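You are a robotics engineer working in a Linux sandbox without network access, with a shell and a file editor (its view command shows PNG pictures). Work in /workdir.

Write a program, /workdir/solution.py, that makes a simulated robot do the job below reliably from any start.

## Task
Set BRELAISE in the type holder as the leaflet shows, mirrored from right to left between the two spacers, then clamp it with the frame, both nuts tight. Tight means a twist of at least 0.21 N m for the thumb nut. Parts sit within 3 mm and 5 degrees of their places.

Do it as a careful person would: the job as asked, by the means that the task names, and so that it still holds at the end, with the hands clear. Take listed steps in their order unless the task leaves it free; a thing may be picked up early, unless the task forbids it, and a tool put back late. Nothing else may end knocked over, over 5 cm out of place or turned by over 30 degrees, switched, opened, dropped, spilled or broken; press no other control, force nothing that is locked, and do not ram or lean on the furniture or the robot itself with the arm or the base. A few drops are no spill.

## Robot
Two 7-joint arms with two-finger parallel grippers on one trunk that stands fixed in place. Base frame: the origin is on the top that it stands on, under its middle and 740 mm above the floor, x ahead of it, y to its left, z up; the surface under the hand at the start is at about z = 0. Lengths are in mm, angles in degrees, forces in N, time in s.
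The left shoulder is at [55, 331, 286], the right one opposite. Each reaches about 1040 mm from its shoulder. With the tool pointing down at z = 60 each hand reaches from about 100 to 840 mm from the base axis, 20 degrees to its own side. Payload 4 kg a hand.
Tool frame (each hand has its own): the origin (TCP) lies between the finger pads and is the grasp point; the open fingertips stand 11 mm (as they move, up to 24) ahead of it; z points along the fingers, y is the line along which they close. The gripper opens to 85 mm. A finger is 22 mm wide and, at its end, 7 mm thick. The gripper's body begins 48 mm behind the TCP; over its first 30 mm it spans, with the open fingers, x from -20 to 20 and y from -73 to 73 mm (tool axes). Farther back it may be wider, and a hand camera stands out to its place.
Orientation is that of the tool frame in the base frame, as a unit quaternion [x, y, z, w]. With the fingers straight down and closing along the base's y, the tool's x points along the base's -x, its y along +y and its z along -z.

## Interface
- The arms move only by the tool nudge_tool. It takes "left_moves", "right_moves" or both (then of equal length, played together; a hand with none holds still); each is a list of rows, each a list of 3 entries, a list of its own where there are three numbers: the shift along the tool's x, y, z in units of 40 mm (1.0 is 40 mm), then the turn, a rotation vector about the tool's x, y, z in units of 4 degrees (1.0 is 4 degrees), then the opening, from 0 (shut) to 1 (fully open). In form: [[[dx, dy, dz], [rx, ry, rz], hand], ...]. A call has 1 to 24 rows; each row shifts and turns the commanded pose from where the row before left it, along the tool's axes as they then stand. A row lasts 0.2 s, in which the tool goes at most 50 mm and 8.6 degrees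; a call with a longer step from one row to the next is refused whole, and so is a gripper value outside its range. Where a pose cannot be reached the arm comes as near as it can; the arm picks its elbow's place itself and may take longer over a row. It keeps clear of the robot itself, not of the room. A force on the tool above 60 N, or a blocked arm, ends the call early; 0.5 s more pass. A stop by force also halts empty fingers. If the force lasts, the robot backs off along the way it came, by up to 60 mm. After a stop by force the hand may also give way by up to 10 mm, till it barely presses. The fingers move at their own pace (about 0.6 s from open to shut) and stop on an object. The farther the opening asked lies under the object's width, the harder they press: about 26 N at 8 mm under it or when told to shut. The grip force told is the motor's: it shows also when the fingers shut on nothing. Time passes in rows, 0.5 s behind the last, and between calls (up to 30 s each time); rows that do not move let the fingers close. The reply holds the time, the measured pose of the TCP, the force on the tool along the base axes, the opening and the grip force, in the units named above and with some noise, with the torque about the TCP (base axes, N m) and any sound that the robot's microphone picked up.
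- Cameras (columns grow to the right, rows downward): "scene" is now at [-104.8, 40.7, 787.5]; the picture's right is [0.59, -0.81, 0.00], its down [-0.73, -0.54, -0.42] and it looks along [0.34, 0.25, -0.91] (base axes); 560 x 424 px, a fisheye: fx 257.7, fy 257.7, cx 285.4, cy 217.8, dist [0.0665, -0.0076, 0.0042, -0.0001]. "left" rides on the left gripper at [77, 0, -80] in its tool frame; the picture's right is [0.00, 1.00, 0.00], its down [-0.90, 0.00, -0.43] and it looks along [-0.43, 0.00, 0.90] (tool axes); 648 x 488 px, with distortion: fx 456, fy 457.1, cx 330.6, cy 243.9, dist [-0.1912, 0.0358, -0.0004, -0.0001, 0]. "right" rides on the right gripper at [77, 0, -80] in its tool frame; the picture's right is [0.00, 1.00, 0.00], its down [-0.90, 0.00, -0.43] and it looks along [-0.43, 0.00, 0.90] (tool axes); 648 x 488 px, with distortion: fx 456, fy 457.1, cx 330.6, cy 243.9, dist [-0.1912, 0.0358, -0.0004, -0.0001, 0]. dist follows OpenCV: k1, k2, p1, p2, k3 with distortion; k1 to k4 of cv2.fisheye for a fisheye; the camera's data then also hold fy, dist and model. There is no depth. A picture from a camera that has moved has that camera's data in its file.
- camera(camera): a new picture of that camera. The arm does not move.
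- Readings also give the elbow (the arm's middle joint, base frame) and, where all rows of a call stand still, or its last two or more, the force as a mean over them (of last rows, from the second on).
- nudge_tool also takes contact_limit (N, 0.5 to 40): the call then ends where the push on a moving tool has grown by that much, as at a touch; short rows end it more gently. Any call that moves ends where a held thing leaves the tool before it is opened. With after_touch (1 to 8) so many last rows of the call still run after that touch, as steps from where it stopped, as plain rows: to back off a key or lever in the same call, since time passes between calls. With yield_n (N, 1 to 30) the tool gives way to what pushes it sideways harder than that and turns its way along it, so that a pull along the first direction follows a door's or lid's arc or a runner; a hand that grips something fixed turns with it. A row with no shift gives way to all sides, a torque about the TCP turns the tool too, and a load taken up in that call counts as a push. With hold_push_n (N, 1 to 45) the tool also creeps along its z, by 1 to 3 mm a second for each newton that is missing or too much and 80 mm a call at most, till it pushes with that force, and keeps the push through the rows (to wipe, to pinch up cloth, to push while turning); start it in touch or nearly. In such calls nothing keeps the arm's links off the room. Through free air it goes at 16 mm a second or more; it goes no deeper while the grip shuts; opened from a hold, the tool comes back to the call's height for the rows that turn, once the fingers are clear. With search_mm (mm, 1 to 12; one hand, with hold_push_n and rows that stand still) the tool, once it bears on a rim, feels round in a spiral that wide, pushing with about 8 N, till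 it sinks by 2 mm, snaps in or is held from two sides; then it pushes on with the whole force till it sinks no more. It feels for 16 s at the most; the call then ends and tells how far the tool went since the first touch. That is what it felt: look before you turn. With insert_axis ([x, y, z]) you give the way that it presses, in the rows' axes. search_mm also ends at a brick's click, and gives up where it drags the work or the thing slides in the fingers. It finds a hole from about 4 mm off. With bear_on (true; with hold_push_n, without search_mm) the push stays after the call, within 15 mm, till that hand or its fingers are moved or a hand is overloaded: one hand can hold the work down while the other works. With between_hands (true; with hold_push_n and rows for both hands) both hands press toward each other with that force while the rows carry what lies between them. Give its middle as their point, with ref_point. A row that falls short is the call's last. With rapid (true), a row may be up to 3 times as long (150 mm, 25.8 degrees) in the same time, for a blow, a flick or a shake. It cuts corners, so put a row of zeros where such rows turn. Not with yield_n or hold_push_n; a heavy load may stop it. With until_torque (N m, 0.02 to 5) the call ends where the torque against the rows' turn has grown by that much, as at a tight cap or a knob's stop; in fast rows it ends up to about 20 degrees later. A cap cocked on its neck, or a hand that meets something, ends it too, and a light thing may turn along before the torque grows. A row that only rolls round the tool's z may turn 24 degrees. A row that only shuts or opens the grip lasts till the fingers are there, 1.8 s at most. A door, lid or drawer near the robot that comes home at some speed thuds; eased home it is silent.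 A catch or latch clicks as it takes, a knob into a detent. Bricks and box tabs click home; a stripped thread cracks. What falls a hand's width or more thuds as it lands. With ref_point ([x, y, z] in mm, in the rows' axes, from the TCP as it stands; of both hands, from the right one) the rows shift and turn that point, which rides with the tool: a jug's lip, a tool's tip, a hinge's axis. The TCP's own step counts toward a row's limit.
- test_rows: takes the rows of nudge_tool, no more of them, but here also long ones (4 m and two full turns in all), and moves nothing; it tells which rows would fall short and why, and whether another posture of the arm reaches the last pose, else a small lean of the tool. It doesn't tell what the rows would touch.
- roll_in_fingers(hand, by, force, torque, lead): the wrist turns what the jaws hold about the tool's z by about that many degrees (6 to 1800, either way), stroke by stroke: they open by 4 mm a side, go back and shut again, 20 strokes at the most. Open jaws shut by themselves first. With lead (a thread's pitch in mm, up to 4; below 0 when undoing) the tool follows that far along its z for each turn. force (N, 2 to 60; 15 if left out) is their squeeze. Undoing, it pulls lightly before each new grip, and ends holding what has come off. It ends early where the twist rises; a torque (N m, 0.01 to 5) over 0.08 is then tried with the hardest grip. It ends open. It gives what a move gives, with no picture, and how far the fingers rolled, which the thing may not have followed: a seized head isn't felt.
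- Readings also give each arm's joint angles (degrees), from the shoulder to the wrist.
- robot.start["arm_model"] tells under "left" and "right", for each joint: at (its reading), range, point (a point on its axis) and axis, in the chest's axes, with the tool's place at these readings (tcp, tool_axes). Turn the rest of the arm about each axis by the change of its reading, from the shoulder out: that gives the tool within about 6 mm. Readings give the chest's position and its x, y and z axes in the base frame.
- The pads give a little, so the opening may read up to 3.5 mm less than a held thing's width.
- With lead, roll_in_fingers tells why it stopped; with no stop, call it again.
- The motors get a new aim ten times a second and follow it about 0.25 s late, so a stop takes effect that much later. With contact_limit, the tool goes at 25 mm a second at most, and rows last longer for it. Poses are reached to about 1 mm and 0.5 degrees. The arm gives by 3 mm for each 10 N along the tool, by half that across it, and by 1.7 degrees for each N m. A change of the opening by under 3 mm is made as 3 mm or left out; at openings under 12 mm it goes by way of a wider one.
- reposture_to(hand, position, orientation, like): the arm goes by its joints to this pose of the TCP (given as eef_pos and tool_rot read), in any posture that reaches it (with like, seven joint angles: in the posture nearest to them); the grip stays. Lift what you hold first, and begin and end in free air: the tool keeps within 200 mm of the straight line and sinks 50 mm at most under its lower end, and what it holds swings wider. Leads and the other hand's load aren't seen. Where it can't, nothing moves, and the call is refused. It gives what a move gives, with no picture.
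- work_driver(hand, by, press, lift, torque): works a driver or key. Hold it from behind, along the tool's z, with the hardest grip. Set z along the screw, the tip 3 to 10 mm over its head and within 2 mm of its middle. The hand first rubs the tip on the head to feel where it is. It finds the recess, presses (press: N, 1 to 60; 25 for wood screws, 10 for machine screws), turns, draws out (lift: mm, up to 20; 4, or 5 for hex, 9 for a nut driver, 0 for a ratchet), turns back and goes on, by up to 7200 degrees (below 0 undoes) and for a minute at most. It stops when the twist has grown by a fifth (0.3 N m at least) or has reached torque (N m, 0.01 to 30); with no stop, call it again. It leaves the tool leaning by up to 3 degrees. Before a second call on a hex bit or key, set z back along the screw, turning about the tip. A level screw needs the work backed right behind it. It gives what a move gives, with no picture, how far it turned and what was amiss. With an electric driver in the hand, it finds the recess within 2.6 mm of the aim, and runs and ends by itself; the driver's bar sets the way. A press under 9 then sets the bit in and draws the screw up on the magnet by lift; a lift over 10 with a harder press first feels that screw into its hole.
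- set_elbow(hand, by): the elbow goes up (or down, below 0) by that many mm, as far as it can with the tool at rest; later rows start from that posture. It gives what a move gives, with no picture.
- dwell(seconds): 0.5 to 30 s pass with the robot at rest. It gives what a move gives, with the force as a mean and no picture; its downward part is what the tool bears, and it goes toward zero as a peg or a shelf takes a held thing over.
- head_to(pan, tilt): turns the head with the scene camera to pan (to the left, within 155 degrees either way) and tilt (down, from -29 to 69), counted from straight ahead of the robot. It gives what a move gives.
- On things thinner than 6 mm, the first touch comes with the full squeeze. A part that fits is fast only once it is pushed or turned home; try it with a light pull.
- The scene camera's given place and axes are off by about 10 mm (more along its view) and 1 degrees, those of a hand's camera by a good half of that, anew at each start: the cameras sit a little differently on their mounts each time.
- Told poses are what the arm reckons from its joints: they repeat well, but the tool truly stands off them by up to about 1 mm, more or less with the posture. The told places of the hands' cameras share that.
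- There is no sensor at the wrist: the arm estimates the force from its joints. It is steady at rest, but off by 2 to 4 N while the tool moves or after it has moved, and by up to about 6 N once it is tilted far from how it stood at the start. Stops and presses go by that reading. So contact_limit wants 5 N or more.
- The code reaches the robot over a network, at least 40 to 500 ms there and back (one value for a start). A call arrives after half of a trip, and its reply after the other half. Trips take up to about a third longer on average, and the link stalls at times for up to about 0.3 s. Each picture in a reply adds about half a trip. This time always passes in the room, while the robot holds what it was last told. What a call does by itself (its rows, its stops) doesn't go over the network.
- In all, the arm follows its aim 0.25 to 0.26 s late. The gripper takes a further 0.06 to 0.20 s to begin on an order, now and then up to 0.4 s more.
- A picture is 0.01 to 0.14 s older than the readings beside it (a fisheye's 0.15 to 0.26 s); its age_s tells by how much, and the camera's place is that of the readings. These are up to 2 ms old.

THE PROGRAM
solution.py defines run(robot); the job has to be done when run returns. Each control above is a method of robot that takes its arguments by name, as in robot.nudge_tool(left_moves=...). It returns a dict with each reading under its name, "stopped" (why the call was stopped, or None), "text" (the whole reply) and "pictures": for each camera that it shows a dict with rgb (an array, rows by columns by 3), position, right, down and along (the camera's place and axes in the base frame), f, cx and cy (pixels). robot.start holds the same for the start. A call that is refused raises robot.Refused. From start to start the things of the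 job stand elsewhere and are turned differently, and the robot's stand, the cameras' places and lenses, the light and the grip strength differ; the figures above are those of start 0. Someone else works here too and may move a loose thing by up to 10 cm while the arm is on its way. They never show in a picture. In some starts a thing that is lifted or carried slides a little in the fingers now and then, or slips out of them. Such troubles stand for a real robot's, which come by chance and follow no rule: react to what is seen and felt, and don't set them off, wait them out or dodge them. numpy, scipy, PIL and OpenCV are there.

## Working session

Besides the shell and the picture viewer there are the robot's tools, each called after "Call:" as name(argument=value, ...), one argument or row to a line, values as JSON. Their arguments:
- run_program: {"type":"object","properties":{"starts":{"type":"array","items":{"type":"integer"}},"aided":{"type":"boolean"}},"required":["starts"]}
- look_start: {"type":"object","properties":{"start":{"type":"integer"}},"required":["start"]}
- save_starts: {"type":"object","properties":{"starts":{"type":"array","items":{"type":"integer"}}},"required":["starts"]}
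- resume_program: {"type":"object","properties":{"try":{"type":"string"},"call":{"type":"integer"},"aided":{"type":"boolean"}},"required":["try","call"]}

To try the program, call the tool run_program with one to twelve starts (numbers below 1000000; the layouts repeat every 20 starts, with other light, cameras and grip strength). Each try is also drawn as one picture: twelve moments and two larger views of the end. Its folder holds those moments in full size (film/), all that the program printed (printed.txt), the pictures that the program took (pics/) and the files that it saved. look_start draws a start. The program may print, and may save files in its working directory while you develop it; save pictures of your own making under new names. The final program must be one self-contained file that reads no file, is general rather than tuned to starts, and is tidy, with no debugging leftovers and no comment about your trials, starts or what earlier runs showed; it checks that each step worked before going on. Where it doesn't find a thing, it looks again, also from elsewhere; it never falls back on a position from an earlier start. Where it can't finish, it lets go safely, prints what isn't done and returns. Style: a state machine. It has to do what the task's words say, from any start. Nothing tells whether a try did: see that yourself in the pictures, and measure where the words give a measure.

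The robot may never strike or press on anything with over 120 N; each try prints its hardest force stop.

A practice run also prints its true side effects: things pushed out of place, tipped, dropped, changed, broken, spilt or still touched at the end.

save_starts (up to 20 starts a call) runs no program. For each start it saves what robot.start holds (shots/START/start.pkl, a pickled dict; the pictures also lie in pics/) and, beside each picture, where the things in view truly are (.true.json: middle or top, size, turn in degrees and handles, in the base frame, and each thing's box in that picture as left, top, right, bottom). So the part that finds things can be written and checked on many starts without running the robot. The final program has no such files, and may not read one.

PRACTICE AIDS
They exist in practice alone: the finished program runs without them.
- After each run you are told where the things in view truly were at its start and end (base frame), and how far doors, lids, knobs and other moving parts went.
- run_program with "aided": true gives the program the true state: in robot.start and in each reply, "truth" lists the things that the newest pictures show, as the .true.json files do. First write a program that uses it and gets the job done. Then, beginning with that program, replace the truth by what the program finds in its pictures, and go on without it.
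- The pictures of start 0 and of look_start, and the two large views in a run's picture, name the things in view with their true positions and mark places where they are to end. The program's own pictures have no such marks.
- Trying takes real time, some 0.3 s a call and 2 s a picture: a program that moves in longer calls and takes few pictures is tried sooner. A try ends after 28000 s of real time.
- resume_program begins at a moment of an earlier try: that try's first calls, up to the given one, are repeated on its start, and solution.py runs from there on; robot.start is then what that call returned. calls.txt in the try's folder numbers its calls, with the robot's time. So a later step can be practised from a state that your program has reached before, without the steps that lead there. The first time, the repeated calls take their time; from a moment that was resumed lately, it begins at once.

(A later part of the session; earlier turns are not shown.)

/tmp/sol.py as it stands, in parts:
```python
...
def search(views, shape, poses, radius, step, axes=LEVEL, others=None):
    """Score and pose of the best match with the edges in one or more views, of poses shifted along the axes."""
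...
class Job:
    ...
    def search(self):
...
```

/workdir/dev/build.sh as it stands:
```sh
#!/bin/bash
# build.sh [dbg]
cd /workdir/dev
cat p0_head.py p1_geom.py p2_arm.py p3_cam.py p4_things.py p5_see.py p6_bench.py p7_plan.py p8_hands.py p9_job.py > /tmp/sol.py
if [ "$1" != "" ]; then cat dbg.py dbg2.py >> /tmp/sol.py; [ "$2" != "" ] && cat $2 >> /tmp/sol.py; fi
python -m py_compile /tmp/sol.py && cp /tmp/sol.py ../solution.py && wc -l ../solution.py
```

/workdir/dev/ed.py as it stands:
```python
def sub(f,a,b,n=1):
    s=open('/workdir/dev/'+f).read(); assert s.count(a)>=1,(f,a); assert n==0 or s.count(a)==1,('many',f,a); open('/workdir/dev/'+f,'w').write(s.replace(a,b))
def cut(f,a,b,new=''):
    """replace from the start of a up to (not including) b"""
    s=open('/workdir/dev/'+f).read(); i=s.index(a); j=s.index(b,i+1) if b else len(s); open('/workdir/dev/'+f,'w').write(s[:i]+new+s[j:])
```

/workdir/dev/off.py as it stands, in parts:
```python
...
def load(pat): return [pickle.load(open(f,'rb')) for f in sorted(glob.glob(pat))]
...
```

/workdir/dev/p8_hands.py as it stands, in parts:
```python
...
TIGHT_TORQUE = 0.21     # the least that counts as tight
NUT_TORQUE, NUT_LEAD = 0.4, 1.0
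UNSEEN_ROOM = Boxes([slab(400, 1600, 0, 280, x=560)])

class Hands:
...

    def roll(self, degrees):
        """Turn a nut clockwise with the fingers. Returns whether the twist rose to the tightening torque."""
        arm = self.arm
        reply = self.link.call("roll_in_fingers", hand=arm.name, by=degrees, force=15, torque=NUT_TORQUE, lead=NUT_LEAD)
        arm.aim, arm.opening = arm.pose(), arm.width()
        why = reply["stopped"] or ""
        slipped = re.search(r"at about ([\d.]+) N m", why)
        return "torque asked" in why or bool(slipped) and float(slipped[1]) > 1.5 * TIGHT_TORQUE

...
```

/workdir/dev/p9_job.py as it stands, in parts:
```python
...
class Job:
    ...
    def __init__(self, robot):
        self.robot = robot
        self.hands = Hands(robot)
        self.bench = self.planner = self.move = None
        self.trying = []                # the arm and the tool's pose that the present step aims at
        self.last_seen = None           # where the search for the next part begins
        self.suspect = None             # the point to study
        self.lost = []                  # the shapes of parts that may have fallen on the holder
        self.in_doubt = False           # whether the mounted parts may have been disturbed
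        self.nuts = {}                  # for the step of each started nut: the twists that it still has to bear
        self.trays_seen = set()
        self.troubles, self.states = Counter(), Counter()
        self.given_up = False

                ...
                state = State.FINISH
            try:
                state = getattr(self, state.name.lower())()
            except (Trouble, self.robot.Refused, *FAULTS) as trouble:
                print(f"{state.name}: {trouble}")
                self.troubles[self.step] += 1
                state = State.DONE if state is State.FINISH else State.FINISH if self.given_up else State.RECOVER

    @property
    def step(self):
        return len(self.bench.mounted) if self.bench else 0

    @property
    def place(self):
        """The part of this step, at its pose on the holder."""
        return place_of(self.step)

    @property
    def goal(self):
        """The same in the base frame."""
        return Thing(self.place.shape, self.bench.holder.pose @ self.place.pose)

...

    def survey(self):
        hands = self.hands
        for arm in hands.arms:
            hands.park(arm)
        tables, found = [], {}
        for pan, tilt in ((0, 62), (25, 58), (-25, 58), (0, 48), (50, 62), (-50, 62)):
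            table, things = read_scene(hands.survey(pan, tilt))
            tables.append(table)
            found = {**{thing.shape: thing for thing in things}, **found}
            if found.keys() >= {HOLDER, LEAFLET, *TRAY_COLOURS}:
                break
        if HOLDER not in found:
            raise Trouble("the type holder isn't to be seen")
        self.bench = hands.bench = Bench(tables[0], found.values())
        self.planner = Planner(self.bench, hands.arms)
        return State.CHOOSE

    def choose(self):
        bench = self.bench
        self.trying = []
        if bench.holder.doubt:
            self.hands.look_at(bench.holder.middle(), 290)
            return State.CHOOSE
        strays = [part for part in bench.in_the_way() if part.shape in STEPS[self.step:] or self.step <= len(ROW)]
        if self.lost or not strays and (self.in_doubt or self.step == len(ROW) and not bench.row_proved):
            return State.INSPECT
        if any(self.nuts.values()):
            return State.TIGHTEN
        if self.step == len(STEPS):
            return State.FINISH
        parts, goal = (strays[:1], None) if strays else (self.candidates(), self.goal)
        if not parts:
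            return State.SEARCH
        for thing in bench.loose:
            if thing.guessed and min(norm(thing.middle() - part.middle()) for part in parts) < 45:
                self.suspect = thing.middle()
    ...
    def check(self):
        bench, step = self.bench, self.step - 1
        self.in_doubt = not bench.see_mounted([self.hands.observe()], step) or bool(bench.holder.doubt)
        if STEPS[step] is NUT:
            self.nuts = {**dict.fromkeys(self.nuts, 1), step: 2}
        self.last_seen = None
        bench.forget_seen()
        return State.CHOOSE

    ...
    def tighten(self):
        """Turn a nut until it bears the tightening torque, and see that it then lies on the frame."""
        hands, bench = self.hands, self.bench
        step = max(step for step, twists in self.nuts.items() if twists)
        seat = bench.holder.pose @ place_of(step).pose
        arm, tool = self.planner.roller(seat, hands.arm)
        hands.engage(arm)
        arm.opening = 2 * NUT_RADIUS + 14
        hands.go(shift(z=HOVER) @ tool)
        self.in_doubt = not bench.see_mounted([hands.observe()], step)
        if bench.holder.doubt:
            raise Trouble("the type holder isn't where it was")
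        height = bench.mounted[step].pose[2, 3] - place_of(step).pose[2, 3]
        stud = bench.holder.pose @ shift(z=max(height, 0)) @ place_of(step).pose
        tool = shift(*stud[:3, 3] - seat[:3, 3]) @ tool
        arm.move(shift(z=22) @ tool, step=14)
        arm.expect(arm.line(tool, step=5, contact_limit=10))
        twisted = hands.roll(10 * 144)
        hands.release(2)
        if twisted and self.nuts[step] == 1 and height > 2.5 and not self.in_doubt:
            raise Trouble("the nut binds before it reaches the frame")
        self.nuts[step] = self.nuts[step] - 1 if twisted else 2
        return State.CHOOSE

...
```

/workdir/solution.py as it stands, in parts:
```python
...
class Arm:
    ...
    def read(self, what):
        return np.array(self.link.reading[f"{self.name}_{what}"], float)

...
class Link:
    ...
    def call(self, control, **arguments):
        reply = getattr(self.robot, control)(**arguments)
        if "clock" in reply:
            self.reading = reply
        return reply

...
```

```bash
cd /workdir/runs; for d in 02[45]_start*; do echo -n "${d:4}: "; python3 - $d <<'E'
import sys,re
o=[];h=None
for l in open(sys.argv[1]+'/log.txt'):
    if 'mounted nut' in l or 'mounted thumb' in l:
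        m=re.search(r'\[([^\]]*)\]',l); h=m[1].split()[2] if m else 'NO'
    if ' roll ' in l and 'rolled' in l:
        r=re.search(r'rolled: ([\d.]+)',l)[1][:-2]; m=re.search(r'at about ([\d.]+)',l)
        o.append('|' if r=='432' else '%s%s'%(h,'T' if 'torque asked' in l else 's' if m else ''))
print(' '.join(o))
E
done
```

```text
start100: | 4.6 1.9T -0.2T | 5.8 2.8 0.2s -0.3T -0.2T
start101: | 5.1 2.6T 0.8T | 5.7 2.6 -0.T -0.5T 0.4T
start102: | 4.2 1.8 -0.7s -0.9T | 5. 2.s -0.1T -0.8 -0.9T -0.6T
start103: | 4.9 2.1T 0.T | 4.5 1.6 -0.4T -0.8T -0.3T
start92: | 4.5 1.7T -0.3T | 4.3 1.2T -0.5T -0.2T
start93: | 4.8 1.8T -0.3T | 4.3 1.4s -0.6T -0.6T -0.6T
start94: 
start95: | 5.8 2.9 0.6T 0.2T | 4.5 1.6T 0.1T -0.3T
start96: | 4.8 1.8T -0.4T | 4. 1.4T -0.6T -0.5T
start97: | 4.4 1.2T -0.9T | 5.1 2.4T 0.1T 0.1T
start98: | 4.8 2.2T 0.3T | 4.6 1.7s -0.T -0.4T -0.6T
start99: | 5.4 2.7T 1.2T | 4.7 1.8T -0.3T -0.1T
start104: | 5.2 2.9 0.5 0.6 0.4T 0.6T | 5.2 2.1s 0.3T -0.1 0. 0.3 0.2T 0.1 0.1 0.4T 0.3 0.2T 0.3T 0.4T
start105: | 4.8 1.9T -0.4T | 4.6 1.8s -0.3T -0.1T
start106: | 5.1 2.8 -0.2 -0.3T -0.T | 4.8 1.8s -0.2 -0.1 -0.6 -0.1T -0.1 -0.4T -0.3T -0.2 0.1T 0.1T
start107: | 4.4 1.7T -0.7T | 5. 2.1T -0.1T -0.4T
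start108: | 4.9 1.8 -0.2T 0.T | 5.4 2.6s 0.4 -0.2 -0.3T -0.1 -0.1T 0.3T -0.T
start109: | 5.4 2.6T 0.1T | 5.1 2.3s 0.2T 0.T
start110: | 5.1 2.3T 0.1T | 4.2 1.7 -0.6T -0.3T 0.T
start111: | 4.9 2.T -0.4T | 4.6 1.8T -0.4T -0.4T
start112: | 4.8 2.2T 0.1T | 5. 2.3s 0.1T 0.1T -0.3T
start113: | 4.8 1.5T -0.2T | 4.3 1.8s -0.4T -0.3T -0.T
start114: | 5.2 2.5 0.T -0.T | 5.1 2.1 -0.1T 0.1T -0.6T
start94: | 5.4 2.5 0.1T 0.1 0.4T 0.2T | 4.6 1.7 -0.3T -0.5T -0.1T
```

```bash
cd /workdir/dev; cat > /tmp/e.py <<'E'
from ed import sub
sub('p8_hands.py','''NUT_TORQUE, NUT_LEAD = 0.4, 1.0
''','''NUT_TORQUES = (0.4, 0.4, 0.4, 0.35, 0.3, 0.3, 0.26, 0.26, 0.26, 0.26)   # asked in turn while the fingers slide round
NUT_LEAD = 1.0
LIGHT_GRIP, HARD_GRIP = 15, 60
''')
sub('p8_hands.py','''    def roll(self, degrees):
        """Turn a nut clockwise with the fingers. Returns whether the twist rose to the tightening torque."""
        arm = self.arm
        reply = self.link.call("roll_in_fingers", hand=arm.name, by=degrees, force=15, torque=NUT_TORQUE, lead=NUT_LEAD)
''','''    def roll(self, degrees, grip=LIGHT_GRIP, torque=NUT_TORQUES[0]):
        """Turn a nut clockwise with the fingers. Returns whether the twist rose to about that torque."""
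        arm = self.arm
        reply = self.link.call("roll_in_fingers", hand=arm.name, by=degrees, force=grip, torque=torque, lead=NUT_LEAD)
''')
sub('p8_hands.py','''float(slipped[1]) > 1.5 * TIGHT_TORQUE''','''float(slipped[1]) > max(0.8 * torque, 1.2 * TIGHT_TORQUE)''')
sub('p9_job.py','''        self.trays_seen = set()
        self.troubles,''','''        self.slides = Counter()         # the same: how often the fingers only slid round it as it lay on the frame
        self.trays_seen = set()
        self.troubles,''')
sub('p9_job.py','''    def survey(self):
''','''    @property
    def nuts_to_turn(self):
        return [step for step, twists in self.nuts.items() if twists and self.slides[step] < len(NUT_TORQUES)]

    def survey(self):
''')
sub('p9_job.py','''        if any(self.nuts.values()):
''','''        if self.nuts_to_turn:
''')
sub('p9_job.py','''            self.nuts = {**dict.fromkeys(self.nuts, 1), step: 2}
''','''            self.nuts, self.slides = {**dict.fromkeys(self.nuts, 1), step: 2}, Counter()
''')
sub('p9_job.py','''        step = max(step for step, twists in self.nuts.items() if twists)
''','''        step = max(self.nuts_to_turn)
''')
sub('p9_job.py','''        twisted = hands.roll(10 * 144)
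''','''        seated = height < 1.5 and not self.in_doubt
        twisted = hands.roll(10 * 144, HARD_GRIP if seated else LIGHT_GRIP, NUT_TORQUES[self.slides[step]])
''')
sub('p9_job.py','''        self.nuts[step] = self.nuts[step] - 1 if twisted else 2
''','''        if twisted:
            self.nuts[step] -= 1
        elif seated:
            self.slides[step] += 1
        else:
            self.nuts[step] = 2
''')
E
python - < /tmp/e.py; ./build.sh; python unused.py; ./build.sh dbg; python -c "import ast;ast.parse(open('/workdir/solution.py').read())"
```

```text
2858 ../solution.py
never loaded: ['_', '__init__', 'approach', 'check', 'choose', 'finish', 'inspect', 'lay_frame', 'recover', 'set_block', 'set_down', 'start_nut', 'tighten']
undefined: set()
long: []
2960 ../solution.py
```

Call:
run_program(
  starts=[72,63,62,104,106,108,110,113,102,115,116,117],
  aided=true,
)

```text
start 72: the program ran to its end; ended at 2889 s after 583 calls; force stops 0; side effects: none; picture: runs/026_start72/film.png
truly, at the start (base frame, mm): type holder middle [223.0, 126.0, 22.0], turned 98.0 degrees; letter b block middle [300.0, 406.0, 16.0], turned -94.0 degrees; letter r block middle [233.0, 318.0, 16.0], turned -94.0 degrees; letter e block middle [297.0, 361.0, 16.0], turned -94.0 degrees; letter l block middle [239.0, 410.0, 16.0], turned -94.0 degrees; letter a block middle [302.0, 452.0, 16.0], turned -94.0 degrees; letter i block middle [241.0, 456.0, 16.0], turned -94.0 degrees; letter e block middle [294.0, 315.0, 16.0], turned -94.0 degrees; blank spacer middle [175.0, 368.0, 14.0], turned -94.0 degrees; blank spacer middle [172.0, 322.0, 14.0], turned -94.0 degrees; clamp frame middle [192.0, -167.0, 19.0], turned -90.0 degrees; thumb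 nut middle [263.0, -97.0, 12.0], turned -90.0 degrees; thumb nut middle [263.0, -177.0, 12.0], turned -90.0 degrees; letter p block middle [236.0, 364.0, 16.0], turned -94.0 degrees; brass type tray middle [237.0, 387.0, 6.0], turned -94.0 degrees; letter t block middle [178.0, 414.0, 16.0], turned -94.0 degrees
truly, at the end (base frame, mm): type holder middle [224.0, 127.0, 22.0], turned 98.0 degrees; letter b block middle [254.0, 192.0, 28.0], turned 98.0 degrees; letter r block middle [256.0, 174.0, 28.0], turned 98.0 degrees; letter a block middle [264.0, 122.0, 28.0], turned 98.0 degrees; letter s block middle [268.0, 91.0, 28.0], turned -82.0 degrees; blank spacer middle [273.0, 58.0, 26.0], turned -82.0 degrees; clamp frame middle [262.0, 133.0, 29.0], turned -82.0 degrees; thumb nut middle [277.0, 27.0, 40.0], turned 149.0 degrees; thumb nut middle [248.0, 237.0, 39.0], turned 54.0 degrees; face cloth middle [246.0, 616.0, 18.0], its own corners [[344.0, 704.0, 16.0], [155.0, 705.0, 7.0], [146.0, 553.0, 7.0], [344.0, 526.0, 11.0]], 39% lying open; face cloth tray middle [245.0, 615.0, 20.0], turned -90.0 degrees; letter t block middle [178.0, 414.0, 16.0], turned -94.0 degrees; brass type tray middle [237.0, 387.0, 6.0], turned -94.0 degrees

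start 63: the program ran to its end; ended at 2443 s after 523 calls; force stops 0; side effects: none; picture: runs/026_start63/film.png
truly, at the start (base frame, mm): type holder middle [234.0, 25.0, 22.0], turned -90.0 degrees; letter b block middle [288.0, 314.0, 16.0], turned -89.0 degrees; letter r block middle [229.0, 221.0, 16.0], turned -89.0 degrees; letter e block middle [267.0, 174.0, 12.0], turned 81.0 degrees; letter l block middle [227.0, 313.0, 16.0], turned -89.0 degrees; letter a block middle [287.0, 360.0, 16.0], turned -89.0 degrees; letter i block middle [226.0, 359.0, 16.0], turned -89.0 degrees; letter s block middle [165.0, 357.0, 16.0], turned -89.0 degrees; letter e block middle [290.0, 222.0, 16.0], turned -89.0 degrees; blank spacer middle [167.0, 265.0, 14.0], turned -89.0 degrees; blank spacer middle [168.0, 219.0, 14.0], turned -89.0 degrees; clamp frame middle [192.0, -267.0, 19.0], turned -90.0 degrees; thumb nut middle [263.0, -197.0, 12.0], turned -90.0 degrees; thumb nut middle [263.0, -277.0, 12.0], turned -90.0 degrees; face cloth middle [246.0, 516.0, 18.0], its own corners [[344.0, 604.0, 16.0], [155.0, 605.0, 7.0], [146.0, 453.0, 7.0], [344.0, 426.0, 11.0]], 39% lying open; face cloth tray middle [245.0, 515.0, 20.0], turned -90.0 degrees
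truly, at the end (base frame, mm): type holder middle [233.0, 25.0, 22.0], turned -90.0 degrees; letter b block middle [194.0, -36.0, 28.0], turned -90.0 degrees; letter r block middle [195.0, -17.0, 28.0], turned -90.0 degrees; letter l block middle [195.0, 17.0, 28.0], turned -90.0 degrees; letter a block middle [195.0, 36.0, 28.0], turned -90.0 degrees; letter s block middle [195.0, 67.0, 28.0], turned -90.0 degrees; clamp frame middle [195.0, 24.0, 29.0], turned -90.0 degrees; thumb nut middle [195.0, 131.0, 40.0], turned 91.0 degrees; thumb nut middle [194.0, -81.0, 39.0], turned 12.0 degrees; face cloth middle [246.0, 516.0, 18.0], its own corners [[344.0, 604.0, 16.0], [155.0, 605.0, 7.0], [146.0, 453.0, 7.0], [344.0, 426.0, 11.0]], 39% lying open; face cloth tray middle [245.0, 515.0, 20.0], turned -90.0 degrees

start 62: the program ran to its end; ended at 2285 s after 557 calls; force stops 0; side effects: none; picture: runs/026_start62/film.png
truly, at the start (base frame, mm): type holder middle [229.0, -182.0, 22.0], turned -88.0 degrees; letter b block middle [185.0, -29.0, 12.0], turned 92.0 degrees; letter r block middle [228.0, 11.0, 16.0], turned -79.0 degrees; letter e block middle [301.0, 62.0, 16.0], turned -90.0 degrees; letter l block middle [240.0, 108.0, 16.0], turned -90.0 degrees; letter a block middle [301.0, 154.0, 16.0], turned -90.0 degrees; letter i block middle [280.0, 104.0, 16.0], turned -27.0 degrees; letter s block middle [194.0, 159.0, 16.0], turned 83.0 degrees; letter e block middle [301.0, 16.0, 16.0], turned -90.0 degrees; blank spacer middle [179.0, 62.0, 14.0], turned -90.0 degrees; blank spacer middle [179.0, 16.0, 14.0], turned -90.0 degrees; clamp frame middle [192.0, -467.0, 19.0], turned -90.0 degrees; thumb nut middle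 [265.0, -388.0, 12.0], turned -177.0 degrees; thumb nut middle [263.0, -477.0, 12.0], turned -90.0 degrees; foil type leaflet middle [472.0, -520.0, 133.0], turned -94.0 degrees; type clamp tray middle [220.0, -467.0, 8.0], turned -90.0 degrees
truly, at the end (base frame, mm): type holder middle [229.0, -182.0, 22.0], turned -88.0 degrees; letter b block middle [192.0, -243.0, 28.0], turned -88.0 degrees; letter r block middle [192.0, -225.0, 28.0], turned -88.0 degrees; letter e block middle [188.0, -123.0, 28.0], turned -88.0 degrees; letter l block middle [191.0, -190.0, 28.0], turned -88.0 degrees; letter a block middle [190.0, -172.0, 28.0], turned -88.0 degrees; letter i block middle [189.0, -155.0, 28.0], turned -88.0 degrees; letter s block middle [189.0, -141.0, 28.0], turned 92.0 degrees; letter e block middle [191.0, -207.0, 28.0], turned -88.0 degrees; blank spacer middle [193.0, -259.0, 26.0], turned -88.0 degrees; clamp frame middle [191.0, -182.0, 29.0], turned 92.0 degrees; thumb nut middle [187.0, -77.0, 39.0], turned -18.0 degrees; thumb nut middle [193.0, -289.0, 39.0], turned 34.0 degrees; type clamp tray middle [220.0, -467.0, 8.0], turned -90.0 degrees; foil type leaflet middle [472.0, -520.0, 133.0], turned -94.0 degrees
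SET_BLOCK: the left hand was stopped: stopped in row 6 (left hand): the held thing left the tool; the commanded pose is now the measured one
SET_BLOCK: the left hand was stopped: stopped in row 17 (left hand): the held thing left the tool; the commanded pose is now the measured one

start 104: the program ran to its end; ended at 1734 s after 466 calls; force stops 0; side effects: none; picture: runs/026_start104/film.png
truly, at the start (base frame, mm): type holder middle [221.0, -134.0, 22.0], turned -96.0 degrees; letter b block middle [301.0, 158.0, 16.0], turned -90.0 degrees; letter r block middle [240.0, 66.0, 16.0], turned -90.0 degrees; letter e block middle [301.0, 112.0, 16.0], turned -90.0 degrees; letter l block middle [117.0, 245.0, 8.0], turned -36.0 degrees; letter a block middle [293.0, 204.0, 16.0], turned -135.0 degrees; letter i block middle [240.0, 204.0, 16.0], turned -90.0 degrees; letter s block middle [179.0, 204.0, 16.0], turned -90.0 degrees; letter e block middle [301.0, 66.0, 16.0], turned -90.0 degrees; blank spacer middle [192.0, 114.0, 14.0], turned 25.0 degrees; blank spacer middle [179.0, 66.0, 14.0], turned -90.0 degrees; clamp frame middle [192.0, -417.0, 19.0], turned -90.0 degrees; thumb nut middle [263.0, -347.0, 12.0], turned -90.0 degrees; thumb nut middle [263.0, -427.0, 12.0], turned -90.0 degrees; letter p block middle [240.0, 112.0, 16.0], turned -90.0 degrees; foil type leaflet middle [456.0, -514.0, 133.0], turned -88.0 degrees
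truly, at the end (base frame, mm): type holder middle [221.0, -134.0, 22.0], turned -96.0 degrees; letter b block middle [176.0, -190.0, 28.0], turned -96.0 degrees; letter r block middle [178.0, -172.0, 28.0], turned -96.0 degrees; letter e block middle [189.0, -71.0, 28.0], turned -96.0 degrees; letter l block middle [182.0, -137.0, 28.0], turned -96.0 degrees; letter a block middle [184.0, -119.0, 28.0], turned -96.0 degrees; letter i block middle [186.0, -103.0, 28.0], turned -96.0 degrees; letter s block middle [187.0, -88.0, 28.0], turned -96.0 degrees; letter e block middle [180.0, -154.0, 28.0], turned -96.0 degrees; blank spacer middle [174.0, -206.0, 26.0], turned -96.0 degrees; clamp frame middle [183.0, -129.0, 29.0], turned 84.0 degrees; thumb nut middle [194.0, -24.0, 40.0], turned 28.0 degrees; thumb nut middle [171.0, -235.0, 40.0], turned -72.0 degrees; type clamp tray middle [220.0, -417.0, 8.0], turned -90.0 degrees

start 106: the program ran to its end; ended at 2508 s after 562 calls; force stops 0; side effects: none; picture: runs/026_start106/film.png
truly, at the start (base frame, mm): type holder middle [248.0, -190.0, 22.0], turned -90.0 degrees; letter b block middle [301.0, 108.0, 16.0], turned -90.0 degrees; letter r block middle [283.0, 52.0, 16.0], turned 88.0 degrees; letter e block middle [128.0, -17.0, 12.0], turned 104.0 degrees; letter l block middle [212.0, 195.0, 12.0], turned 95.0 degrees; letter a block middle [301.0, 154.0, 16.0], turned -90.0 degrees; letter i block middle [130.0, 107.0, 12.0], turned -92.0 degrees; letter s block middle [179.0, 154.0, 16.0], turned -90.0 degrees; letter e block middle [255.0, 9.0, 16.0], turned -14.0 degrees; blank spacer middle [179.0, 62.0, 14.0], turned -90.0 degrees; blank spacer middle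 [179.0, 16.0, 14.0], turned -90.0 degrees; clamp frame middle [192.0, -467.0, 19.0], turned -90.0 degrees; thumb nut middle [263.0, -397.0, 12.0], turned -90.0 degrees; thumb nut middle [263.0, -477.0, 12.0], turned -90.0 degrees; foil type leaflet middle [505.0, -427.0, 133.0], turned -98.0 degrees; letter p block middle [240.0, 62.0, 16.0], turned -90.0 degrees
truly, at the end (base frame, mm): type holder middle [248.0, -190.0, 22.0], turned -90.0 degrees; letter b block middle [209.0, -250.0, 28.0], turned -90.0 degrees; letter r block middle [209.0, -232.0, 28.0], turned -90.0 degrees; letter e block middle [209.0, -130.0, 28.0], turned -90.0 degrees; letter l block middle [209.0, -198.0, 28.0], turned -90.0 degrees; letter a block middle [209.0, -179.0, 28.0], turned -90.0 degrees; letter i block middle [209.0, -162.0, 28.0], turned 90.0 degrees; letter s block middle [209.0, -147.0, 28.0], turned -90.0 degrees; letter e block middle [209.0, -214.0, 28.0], turned -90.0 degrees; blank spacer middle [209.0, -266.0, 26.0], turned -90.0 degrees; clamp frame middle [209.0, -189.0, 29.0], turned -90.0 degrees; thumb nut middle [209.0, -84.0, 39.0], turned 105.0 degrees; thumb nut middle [208.0, -296.0, 39.0], turned 21.0 degrees; type clamp tray middle [220.0, -467.0, 8.0], turned -90.0 degrees
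GRASP: the fingers missed the letter E
SET_DOWN: the right hand was stopped: stopped in row 8 (right hand): the held thing left the tool; the commanded pose is now the measured one

start 108: the program ran to its end; ended at 1943 s after 551 calls; force stops 0; side effects: none; picture: runs/026_start108/film.png
truly, at the start (base frame, mm): type holder middle [169.0, -84.0, 22.0], turned 92.0 degrees; letter b block middle [150.0, 73.0, 12.0], turned 94.0 degrees; letter r block middle [279.0, 202.0, 16.0], turned -1.0 degrees; letter e block middle [237.0, 208.0, 16.0], turned 78.0 degrees; letter l block middle [247.0, 255.0, 16.0], turned -45.0 degrees; letter a block middle [180.0, 249.0, 16.0], turned -24.0 degrees; letter i block middle [131.0, 254.0, 12.0], turned 166.0 degrees; letter s block middle [177.0, 298.0, 12.0], turned 92.0 degrees; letter e block middle [275.0, 113.0, 16.0], turned 94.0 degrees; blank spacer middle [179.0, 162.0, 14.0], turned -90.0 degrees; blank spacer middle [179.0, 116.0, 14.0], turned -90.0 degrees; clamp frame middle [192.0, -367.0, 19.0], turned -90.0 degrees; thumb nut middle [263.0, -297.0, 12.0], turned -90.0 degrees; thumb nut middle [263.0, -377.0, 12.0], turned -90.0 degrees; face cloth middle [246.0, 416.0, 18.0], its own corners [[344.0, 504.0, 16.0], [155.0, 505.0, 7.0], [146.0, 353.0, 7.0], [344.0, 326.0, 11.0]], 39% lying open; face cloth tray middle [245.0, 415.0, 20.0], turned -90.0 degrees
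truly, at the end (base frame, mm): type holder middle [169.0, -84.0, 22.0], turned 92.0 degrees; letter b block middle [206.0, -23.0, 28.0], turned 92.0 degrees; letter r block middle [206.0, -41.0, 28.0], turned 92.0 degrees; letter e block middle [210.0, -142.0, 28.0], turned 92.0 degrees; letter l block middle [208.0, -75.0, 28.0], turned 92.0 degrees; letter a block middle [208.0, -94.0, 28.0], turned 92.0 degrees; letter i block middle [209.0, -110.0, 28.0], turned -88.0 degrees; letter s block middle [210.0, -125.0, 28.0], turned -88.0 degrees; letter e block middle [207.0, -59.0, 28.0], turned 92.0 degrees; blank spacer middle [211.0, -158.0, 26.0], turned -88.0 degrees; blank spacer middle [206.0, -7.0, 26.0], turned -88.0 degrees; clamp frame middle [208.0, -83.0, 29.0], turned -88.0 degrees; thumb nut middle [212.0, -189.0, 40.0], turned 23.0 degrees; thumb nut middle [205.0, 23.0, 40.0], turned 113.0 degrees; face cloth middle [246.0, 416.0, 18.0], its own corners [[344.0, 504.0, 16.0], [155.0, 505.0, 7.0], [146.0, 353.0, 7.0], [344.0, 326.0, 11.0]], 39% lying open; face cloth tray middle [245.0, 415.0, 20.0], turned -90.0 degrees
SET_BLOCK: the letter S doesn't seat
INSPECT: the letter I isn't in its place

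start 110: the program ran to its end; ended at 2449 s after 549 calls; force stops 0; side effects: none; picture: runs/026_start110/film.png
truly, at the start (base frame, mm): type holder middle [271.0, -160.0, 22.0], turned -91.0 degrees; letter b block middle [301.0, 108.0, 16.0], turned -90.0 degrees; letter r block middle [240.0, 16.0, 16.0], turned -90.0 degrees; letter e block middle [301.0, 62.0, 16.0], turned -90.0 degrees; letter l block middle [232.0, 161.0, 16.0], turned 20.0 degrees; letter a block middle [301.0, 154.0, 16.0], turned -90.0 degrees; letter i block middle [138.0, 195.0, 12.0], turned 111.0 degrees; letter s block middle [229.0, 108.0, 16.0], turned 35.0 degrees; letter e block middle [301.0, 16.0, 16.0], turned -90.0 degrees; blank spacer middle [165.0, 68.0, 14.0], turned 43.0 degrees; blank spacer middle [179.0, 16.0, 14.0], turned -90.0 degrees; clamp frame middle [192.0, -467.0, 19.0], turned -90.0 degrees; thumb nut middle [264.0, -381.0, 12.0], turned -17.0 degrees; thumb nut middle [263.0, -477.0, 12.0], turned -90.0 degrees; foil type leaflet middle [497.0, -446.0, 133.0], turned -81.0 degrees; type clamp tray middle [220.0, -467.0, 8.0], turned -90.0 degrees
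truly, at the end (base frame, mm): type holder middle [271.0, -160.0, 22.0], turned -91.0 degrees; letter b block middle [231.0, -220.0, 28.0], turned -91.0 degrees; letter r block middle [231.0, -201.0, 28.0], turned -91.0 degrees; letter e block middle [232.0, -184.0, 28.0], turned -91.0 degrees; letter l block middle [232.0, -167.0, 28.0], turned -91.0 degrees; letter a block middle [232.0, -149.0, 28.0], turned -91.0 degrees; letter i block middle [233.0, -132.0, 28.0], turned 89.0 degrees; letter s block middle [233.0, -117.0, 28.0], turned 89.0 degrees; blank spacer middle [231.0, -236.0, 26.0], turned -91.0 degrees; clamp frame middle [232.0, -159.0, 29.0], turned 89.0 degrees; thumb nut middle [233.0, -53.0, 39.0], turned 177.0 degrees; thumb nut middle [230.0, -265.0, 39.0], turned -7.0 degrees; type clamp tray middle [220.0, -467.0, 8.0], turned -90.0 degrees
GRASP: the fingers missed the letter E

start 113: the program ran to its end; ended at 2262 s after 497 calls; force stops 0; side effects: none; picture: runs/026_start113/film.png
truly, at the start (base frame, mm): type holder middle [235.0, 12.0, 22.0], turned -91.0 degrees; letter b block middle [294.0, 314.0, 16.0], turned -90.0 degrees; letter r block middle [232.0, 222.0, 16.0], turned -90.0 degrees; letter e block middle [294.0, 268.0, 16.0], turned -90.0 degrees; letter l block middle [210.0, 368.0, 16.0], turned 10.0 degrees; letter a block middle [294.0, 360.0, 16.0], turned -90.0 degrees; letter i block middle [252.0, 351.0, 16.0], turned 149.0 degrees; letter s block middle [172.0, 360.0, 16.0], turned -90.0 degrees; letter e block middle [284.0, 227.0, 16.0], turned 89.0 degrees; blank spacer middle [172.0, 268.0, 14.0], turned -90.0 degrees; blank spacer middle [171.0, 222.0, 14.0], turned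 -90.0 degrees; clamp frame middle [192.0, -267.0, 19.0], turned -90.0 degrees; thumb nut middle [263.0, -197.0, 12.0], turned -90.0 degrees; thumb nut middle [263.0, -277.0, 12.0], turned -90.0 degrees; face cloth middle [246.0, 516.0, 18.0], its own corners [[344.0, 604.0, 16.0], [155.0, 605.0, 7.0], [146.0, 453.0, 7.0], [344.0, 426.0, 11.0]], 39% lying open; face cloth tray middle [245.0, 515.0, 20.0], turned -90.0 degrees
truly, at the end (base frame, mm): type holder middle [235.0, 12.0, 22.0], turned -91.0 degrees; letter b block middle [195.0, -49.0, 28.0], turned -91.0 degrees; letter r block middle [196.0, -30.0, 28.0], turned -91.0 degrees; letter e block middle [195.0, -12.0, 28.0], turned -91.0 degrees; letter l block middle [196.0, 4.0, 28.0], turned -91.0 degrees; letter a block middle [196.0, 23.0, 28.0], turned -91.0 degrees; letter i block middle [196.0, 39.0, 28.0], turned -91.0 degrees; letter s block middle [196.0, 54.0, 28.0], turned -91.0 degrees; letter e block middle [196.0, 71.0, 28.0], turned -91.0 degrees; blank spacer middle [195.0, -65.0, 26.0], turned -91.0 degrees; clamp frame middle [195.0, 13.0, 29.0], turned -91.0 degrees; thumb nut middle [197.0, 118.0, 39.0], turned 88.0 degrees; thumb nut middle [194.0, -94.0, 39.0], turned 12.0 degrees; face cloth middle [246.0, 516.0, 18.0], its own corners [[344.0, 604.0, 16.0], [155.0, 605.0, 7.0], [146.0, 453.0, 7.0], [344.0, 426.0, 11.0]], 39% lying open; face cloth tray middle [245.0, 515.0, 20.0], turned -90.0 degrees
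STUDY: the left hand was stopped: out of reach

start 102: the program ran to its end; ended at 2164 s after 506 calls; force stops 0; side effects: none; picture: runs/026_start102/film.png
truly, at the start (base frame, mm): type holder middle [229.0, -182.0, 22.0], turned -88.0 degrees; letter b block middle [185.0, -29.0, 12.0], turned 92.0 degrees; letter r block middle [228.0, 11.0, 16.0], turned -79.0 degrees; letter e block middle [301.0, 62.0, 16.0], turned -90.0 degrees; letter l block middle [240.0, 108.0, 16.0], turned -90.0 degrees; letter a block middle [301.0, 154.0, 16.0], turned -90.0 degrees; letter i block middle [280.0, 104.0, 16.0], turned -27.0 degrees; letter s block middle [194.0, 159.0, 16.0], turned 83.0 degrees; letter e block middle [301.0, 16.0, 16.0], turned -90.0 degrees; blank spacer middle [179.0, 62.0, 14.0], turned -90.0 degrees; blank spacer middle [179.0, 16.0, 14.0], turned -90.0 degrees; clamp frame middle [192.0, -467.0, 19.0], turned -90.0 degrees; thumb nut middle [265.0, -388.0, 12.0], turned -177.0 degrees; thumb nut middle [263.0, -477.0, 12.0], turned -90.0 degrees; foil type leaflet middle [469.0, -520.0, 133.0], turned -94.0 degrees; type clamp tray middle [220.0, -467.0, 8.0], turned -90.0 degrees
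truly, at the end (base frame, mm): type holder middle [229.0, -182.0, 22.0], turned -89.0 degrees; letter b block middle [192.0, -244.0, 28.0], turned -89.0 degrees; letter r block middle [191.0, -225.0, 28.0], turned -89.0 degrees; letter e block middle [189.0, -124.0, 28.0], turned -89.0 degrees; letter l block middle [190.0, -191.0, 28.0], turned -89.0 degrees; letter a block middle [190.0, -172.0, 28.0], turned -89.0 degrees; letter i block middle [189.0, -156.0, 28.0], turned -89.0 degrees; letter s block middle [189.0, -141.0, 28.0], turned 91.0 degrees; letter e block middle [191.0, -207.0, 28.0], turned -89.0 degrees; blank spacer middle [192.0, -260.0, 26.0], turned -89.0 degrees; blank spacer middle [188.0, -108.0, 26.0], turned -88.0 degrees; clamp frame middle [191.0, -183.0, 29.0], turned 92.0 degrees; thumb nut middle [187.0, -77.0, 40.0], turned -91.0 degrees; thumb nut middle [193.0, -289.0, 39.0], turned 31.0 degrees; type clamp tray middle [220.0, -467.0, 8.0], turned -90.0 degrees; foil type leaflet middle [469.0, -520.0, 133.0], turned -94.0 degrees
GRASP: the fingers missed the letter E

start 115: the program ran to its end; ended at 1524 s after 414 calls; force stops 0; side effects: none; picture: runs/026_start115/film.png
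truly, at the start (base frame, mm): type holder middle [281.0, -36.0, 22.0], turned -91.0 degrees; letter b block middle [351.0, 258.0, 16.0], turned -90.0 degrees; letter r block middle [290.0, 166.0, 16.0], turned -90.0 degrees; letter e block middle [351.0, 212.0, 16.0], turned -90.0 degrees; letter l block middle [346.0, 297.0, 16.0], turned -69.0 degrees; letter a block middle [182.0, 329.0, 12.0], turned -170.0 degrees; letter i block middle [290.0, 304.0, 16.0], turned -90.0 degrees; letter s block middle [229.0, 304.0, 16.0], turned -90.0 degrees; letter e block middle [351.0, 166.0, 16.0], turned -90.0 degrees; blank spacer middle [229.0, 212.0, 14.0], turned -90.0 degrees; blank spacer middle [229.0, 166.0, 14.0], turned -90.0 degrees; clamp frame middle [242.0, -317.0, 19.0], turned -90.0 degrees; thumb nut middle [302.0, -212.0, 12.0], turned -176.0 degrees; thumb nut middle [313.0, -327.0, 12.0], turned -90.0 degrees; face cloth middle [296.0, 466.0, 18.0], its own corners [[394.0, 554.0, 16.0], [205.0, 555.0, 7.0], [196.0, 403.0, 7.0], [394.0, 376.0, 11.0]], 39% lying open; face cloth tray middle [295.0, 465.0, 20.0], turned -90.0 degrees
truly, at the end (base frame, mm): type holder middle [280.0, -36.0, 22.0], turned -91.0 degrees; letter b block middle [241.0, -96.0, 28.0], turned -91.0 degrees; letter r block middle [241.0, -78.0, 28.0], turned -91.0 degrees; letter e block middle [242.0, -60.0, 28.0], turned -91.0 degrees; letter l block middle [242.0, -43.0, 28.0], turned -91.0 degrees; letter a block middle [242.0, -25.0, 28.0], turned -91.0 degrees; letter i block middle [242.0, -8.0, 28.0], turned -91.0 degrees; letter s block middle [242.0, 7.0, 28.0], turned -91.0 degrees; letter e block middle [242.0, 24.0, 28.0], turned -91.0 degrees; blank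 spacer middle [241.0, -112.0, 26.0], turned -91.0 degrees; clamp frame middle [242.0, -35.0, 29.0], turned -90.0 degrees; thumb nut middle [243.0, 71.0, 39.0], turned -62.0 degrees; thumb nut middle [240.0, -141.0, 40.0], turned 20.0 degrees; face cloth middle [296.0, 466.0, 18.0], its own corners [[394.0, 554.0, 16.0], [205.0, 555.0, 7.0], [196.0, 403.0, 7.0], [394.0, 376.0, 11.0]], 39% lying open; face cloth tray middle [295.0, 465.0, 20.0], turned -90.0 degrees

start 116: the program ran to its end; ended at 1468 s after 481 calls; force stops 0; side effects: none; picture: runs/026_start116/film.png
truly, at the start (base frame, mm): type holder middle [279.0, -184.0, 22.0], turned -89.0 degrees; letter b block middle [315.0, 105.0, 16.0], turned 120.0 degrees; letter r block middle [304.0, 18.0, 16.0], turned -78.0 degrees; letter e block middle [354.0, 75.0, 16.0], turned -78.0 degrees; letter l block middle [182.0, 187.0, 12.0], turned 145.0 degrees; letter a block middle [183.0, -16.0, 12.0], turned 164.0 degrees; letter s block middle [216.0, 140.0, 16.0], turned -78.0 degrees; letter e block middle [364.0, 30.0, 16.0], turned -78.0 degrees; blank spacer middle [250.0, -9.0, 14.0], turned 121.0 degrees; clamp frame middle [242.0, -467.0, 19.0], turned -90.0 degrees; thumb nut middle [319.0, -403.0, 12.0], turned 131.0 degrees; thumb nut middle [313.0, -477.0, 12.0], turned -90.0 degrees; foil type leaflet middle [515.0, -481.0, 133.0], turned -95.0 degrees; letter p block middle [295.0, 63.0, 16.0], turned -78.0 degrees; brass type tray middle [290.0, 85.0, 6.0], turned -78.0 degrees; letter t block middle [226.0, 95.0, 16.0], turned -78.0 degrees
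truly, at the end (base frame, mm): type holder middle [279.0, -184.0, 22.0], turned -89.0 degrees; letter b block middle [241.0, -245.0, 28.0], turned -89.0 degrees; letter r block middle [241.0, -226.0, 28.0], turned -89.0 degrees; letter e block middle [241.0, -208.0, 28.0], turned -89.0 degrees; letter l block middle [241.0, -192.0, 28.0], turned -89.0 degrees; letter a block middle [240.0, -173.0, 28.0], turned -89.0 degrees; letter i block middle [240.0, -157.0, 28.0], turned -89.0 degrees; letter s block middle [240.0, -142.0, 28.0], turned -89.0 degrees; letter e block middle [240.0, -125.0, 28.0], turned -89.0 degrees; blank spacer middle [241.0, -261.0, 26.0], turned -89.0 degrees; clamp frame middle [240.0, -185.0, 29.0], turned -89.0 degrees; thumb nut middle [239.0, -78.0, 40.0], turned -132.0 degrees; thumb nut middle [241.0, -290.0, 39.0], turned 18.0 degrees; type clamp tray middle [270.0, -467.0, 8.0], turned -90.0 degrees
GRASP: the fingers missed the spacer
SET_BLOCK: the left hand was stopped: stopped in row 13 (left hand): the held thing left the tool; the commanded pose is now the measured one

start 117: the program ran to its end; ended at 2685 s after 524 calls; force stops 0; side effects: none; picture: runs/026_start117/film.png
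truly, at the start (base frame, mm): type holder middle [261.0, -152.0, 22.0], turned 5.0 degrees; letter b block middle [351.0, 158.0, 16.0], turned -90.0 degrees; letter r block middle [290.0, 66.0, 16.0], turned -90.0 degrees; letter e block middle [181.0, 152.0, 12.0], turned -7.0 degrees; letter l block middle [271.0, 168.0, 16.0], turned 157.0 degrees; letter a block middle [351.0, 204.0, 16.0], turned -90.0 degrees; letter i block middle [290.0, 204.0, 16.0], turned -90.0 degrees; letter s block middle [229.0, 204.0, 16.0], turned -90.0 degrees; letter e block middle [351.0, 66.0, 16.0], turned -90.0 degrees; blank spacer middle [229.0, 112.0, 14.0], turned -90.0 degrees; blank spacer middle [229.0, 66.0, 14.0], turned -90.0 degrees; clamp frame middle [243.0, -406.0, 19.0], turned -85.0 degrees; thumb nut middle [308.0, -330.0, 12.0], turned -85.0 degrees; thumb nut middle [314.0, -410.0, 12.0], turned -85.0 degrees; foil type leaflet middle [493.0, -506.0, 133.0], turned -90.0 degrees; letter p block middle [290.0, 112.0, 16.0], turned -90.0 degrees
truly, at the end (base frame, mm): type holder middle [261.0, -152.0, 22.0], turned 5.0 degrees; letter b block middle [325.0, -187.0, 28.0], turned 5.0 degrees; letter r block middle [306.0, -188.0, 28.0], turned 5.0 degrees; letter e block middle [288.0, -189.0, 28.0], turned 5.0 degrees; letter l block middle [272.0, -190.0, 28.0], turned 5.0 degrees; letter a block middle [253.0, -192.0, 28.0], turned 5.0 degrees; letter i block middle [237.0, -194.0, 28.0], turned -175.0 degrees; letter s block middle [222.0, -195.0, 28.0], turned -175.0 degrees; letter e block middle [205.0, -196.0, 28.0], turned 5.0 degrees; blank spacer middle [190.0, -197.0, 26.0], turned -175.0 degrees; blank spacer middle [341.0, -185.0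, 26.0], turned -175.0 degrees; clamp frame middle [265.0, -191.0, 29.0], turned -175.0 degrees; thumb nut middle [158.0, -200.0, 39.0], turned 130.0 degrees; thumb nut middle [370.0, -183.0, 39.0], turned 13.0 degrees; type clamp tray middle [271.0, -403.0, 8.0], turned -85.0 degrees
GRASP: the left hand was stopped: stopped in row 5 (left hand): the held thing left the tool; the commanded pose is now the measured one
```

```bash
cd /workdir/runs; for d in 026_start*; do echo -n "${d:4}: "; python3 - $d <<'E'
import sys,re
o=[];h=None
for l in open(sys.argv[1]+'/log.txt'):
    if 'mounted nut' in l or 'mounted thumb' in l:
        m=re.search(r'\[([^\]]*)\]',l); h=m[1].split()[2] if m else 'NO'
    if ' roll ' in l and 'rolled' in l:
        r=re.search(r'rolled: ([\d.]+)',l)[1][:-2]; m=re.search(r'at about ([\d.]+)',l)
        t=re.search(r"'torque': ([\d.]+)",l)[1]; f=re.search(r"'force': ([\d.]+)",l)[1]
        o.append('|' if r=='432' else '%s%s%s%s'%(r,'H' if f=='60' else '','' if t=='0.4' else '@'+t,'T' if 'torque asked' in l else 's'+m[1] if m else '?' if 'STOP' in l else ''))
print(' '.join(o))
E
done; cat 026_start*/printed.txt | grep -i "not done"
```

```text
start102: | 840 860 603H 670H 680H 671H@0.35 11H@0.3T 132H@0.3T | 980 774T 627H 543H 786HT 670H 680H 559H 379H@0.35 17H@0.3T
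start104: | 850 850 380HT 352HT | 1020 697T 672HT 379HT
start106: | 860 860 568H 502H 502H 681H@0.35 141H@0.3T 2H@0.3T | 1000 691s0.22 820H 519H 549H 348H@0.35T 529H@0.35 17H@0.3T 466H 698H 681H 378H@0.35 1H@0.3T
start108: | 990 806T 451HT | 990 690s0.24 47HT 22HT 11HT
start110: | 980 862 800H 766H 801H 800H@0.35 2H@0.3T 1H@0.3T | 1000 730T 785H 820H 1000H 480H@0.35 2H@0.3T 980H 800H 799H 288H@0.35T
start113: | 1000 790T 830H 719H 831H 663H@0.35T | 1030 990T 708H? 816H 747HT 1010H 830H 39HT
start115: | 990 772T 282HT | 1020 660s0.30 549H 662HT 481HT 22HT
start116: | 970 802T 17HT | 1030 725T 10HT 22HT
start117: | 1020 903 856H 831H 840H 660H@0.35 58H@0.3T 540H@0.3 22H@0.3T | 990 990H 380HT 810H 749H 554H@0.35 292H@0.3T 810H 990H 810H 698H@0.35 283H@0.3T
start62: | 860 850 509H 424H 523HT 500H 36H@0.35T | 980 721s0.22 711HT 821H 469H 782HT 1HT
start63: | 1010 759s0.34 830H 1010H 830H 684H@0.35 23H@0.3T | 910 910H 730H 730H 730H@0.35 371H@0.3T 638H@0.3T 980H 800H 800H 800H@0.35 496H@0.3 18H@0.3T
start72: | 980 980 801H 680H 800H 586H@0.35 58H@0.3T 454H@0.3T | 1000 724s0.29 529H 821H 820H 709H@0.35 461H@0.3 812H@0.3T 23H@0.3T 800H 800H 980H 800H@0.35 70H@0.3T
```

```bash
cd /workdir/dev; cat > /tmp/t.py <<'E'
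import pickle,glob,re,numpy as np
for d in sorted(glob.glob('/workdir/runs/026_start*')):
    log=open(d+'/log.txt').read().split('\n')
    rolls=[]
    for l in log:
        if ' roll ' in l and 'rolled' in l:
            m=re.search(r'at about ([\d.]+)',l)
            xyz=[float(v) for v in re.search(r'\} \[([^\]]*)\]',l)[1].split(',')]
            rolls.append((int(re.search(r'#(\d+)',l)[1]),xyz,float(re.search(r'rolled: ([\d.]+)',l)[1]),'T' if 'torque asked' in l else 's'+m[1] if m else ''))
    if not rolls: continue
    P={}
    for f in glob.glob(d+'/p*.pkl'):
        n=int(f.split('/')[-1][1:5])
        if n>rolls[0][0]-8:
            P[n]=[x for x in (pickle.load(open(f,'rb'))['truth'] or []) if 'nut' in x['name']]
    def yaw(xyz,ns):
        for n in ns:
            for x in P[n]:
                if np.hypot(x['centre'][0]-xyz[0],x['centre'][1]-xyz[1])<8: return x['yaw']
    out={}
    for k,(n,xyz,r,why) in enumerate(rolls):
        key=[q for q in out if np.hypot(q[0]-xyz[0],q[1]-xyz[1])<10]
        key=key[0] if key else tuple(xyz)
        o=out.setdefault(key,[0,[]])
        nxt=[q[0] for q in rolls[k+1:] if np.hypot(q[1][0]-xyz[0],q[1][1]-xyz[1])<10]
        a=yaw(xyz,sorted([m for m in P if m<n],reverse=True)); b=yaw(xyz,sorted(m for m in P if m>n and (not nxt or m<nxt[0])))
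        if a is None or b is None: o[1].append('?'+why); continue
        t=(a-b+20)%360-20
        while o[0]+t+360<2290 and t+360<r+120: t+=360
        o[0]+=t; o[1].append('%d%s'%(o[0],why))
    print(d[-12:],' | '.join(' '.join(v[1]) for v in out.values()))
E
python - < /tmp/t.py
```

```text
026_start102 431 1275 2135 2222 2226 2228 2231 2231T 2232T 2234 2237 2238 2239 ?T | 436 1413 2218T 2223 2225 2228T
026_start104 430 1281 2129 2352T 2355T ?T | 432 1454 2184T 2231T
026_start106 432 1295 2156 2226 2229 2231 2234 2235T 2235T 2238 2241 2243 2245 ?T | 434 1432 2193s0.22 2228 2231 2234 2236T 2238 2239T
026_start108 431 1419 2223T 2227T ?T | 432 1425 2185s0.24 2228T 2229T
026_start110 431 1408 2218 2223 2226 2229 2232 2232T 2232T 2235 2238 2240 ?T | 433 1431 2205T 2225 2228 2231 2233 2233T
026_start113 433 1436 2220T 2225 2228 2230 2233T 2237 2239 ?T | 426 1459 2129T 2170 2173 2176T
026_start115 431 1424 2225T 2227T ?T | 431 1455 2170s0.30 2233 2237T 2240T
026_start116 431 1404 2223T 2226T ?T | 430 1459 2221T 2229T
026_start117 431 1449 2259 2264 2268 2270 2273 2273T 2275 2275T 2278 2281 2283 2285 ?T | 430 1424 2224 2226T 2228 2232 2234 2235T
/026_start62 433 1291 2141 2225 2228 2231T 2234 2234T ?T | 433 1411 2201s0.22 2230T 2234 2237 2240T
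/026_start63 432 1445 2216s0.34 2220 2224 2226 2228 2229T 2231 2234 2235 2238 2239 ?T | 430 1339 2219 2222 2225 2228 2229T 2232T
/026_start72 434 1412 2216 2221 2224 2226 2228 2228T 2230T 2232 2234 2236 2238 ?T | 431 1435 2204s0.29 2219 2220 2223 2225 2227 2229T 2230T
```

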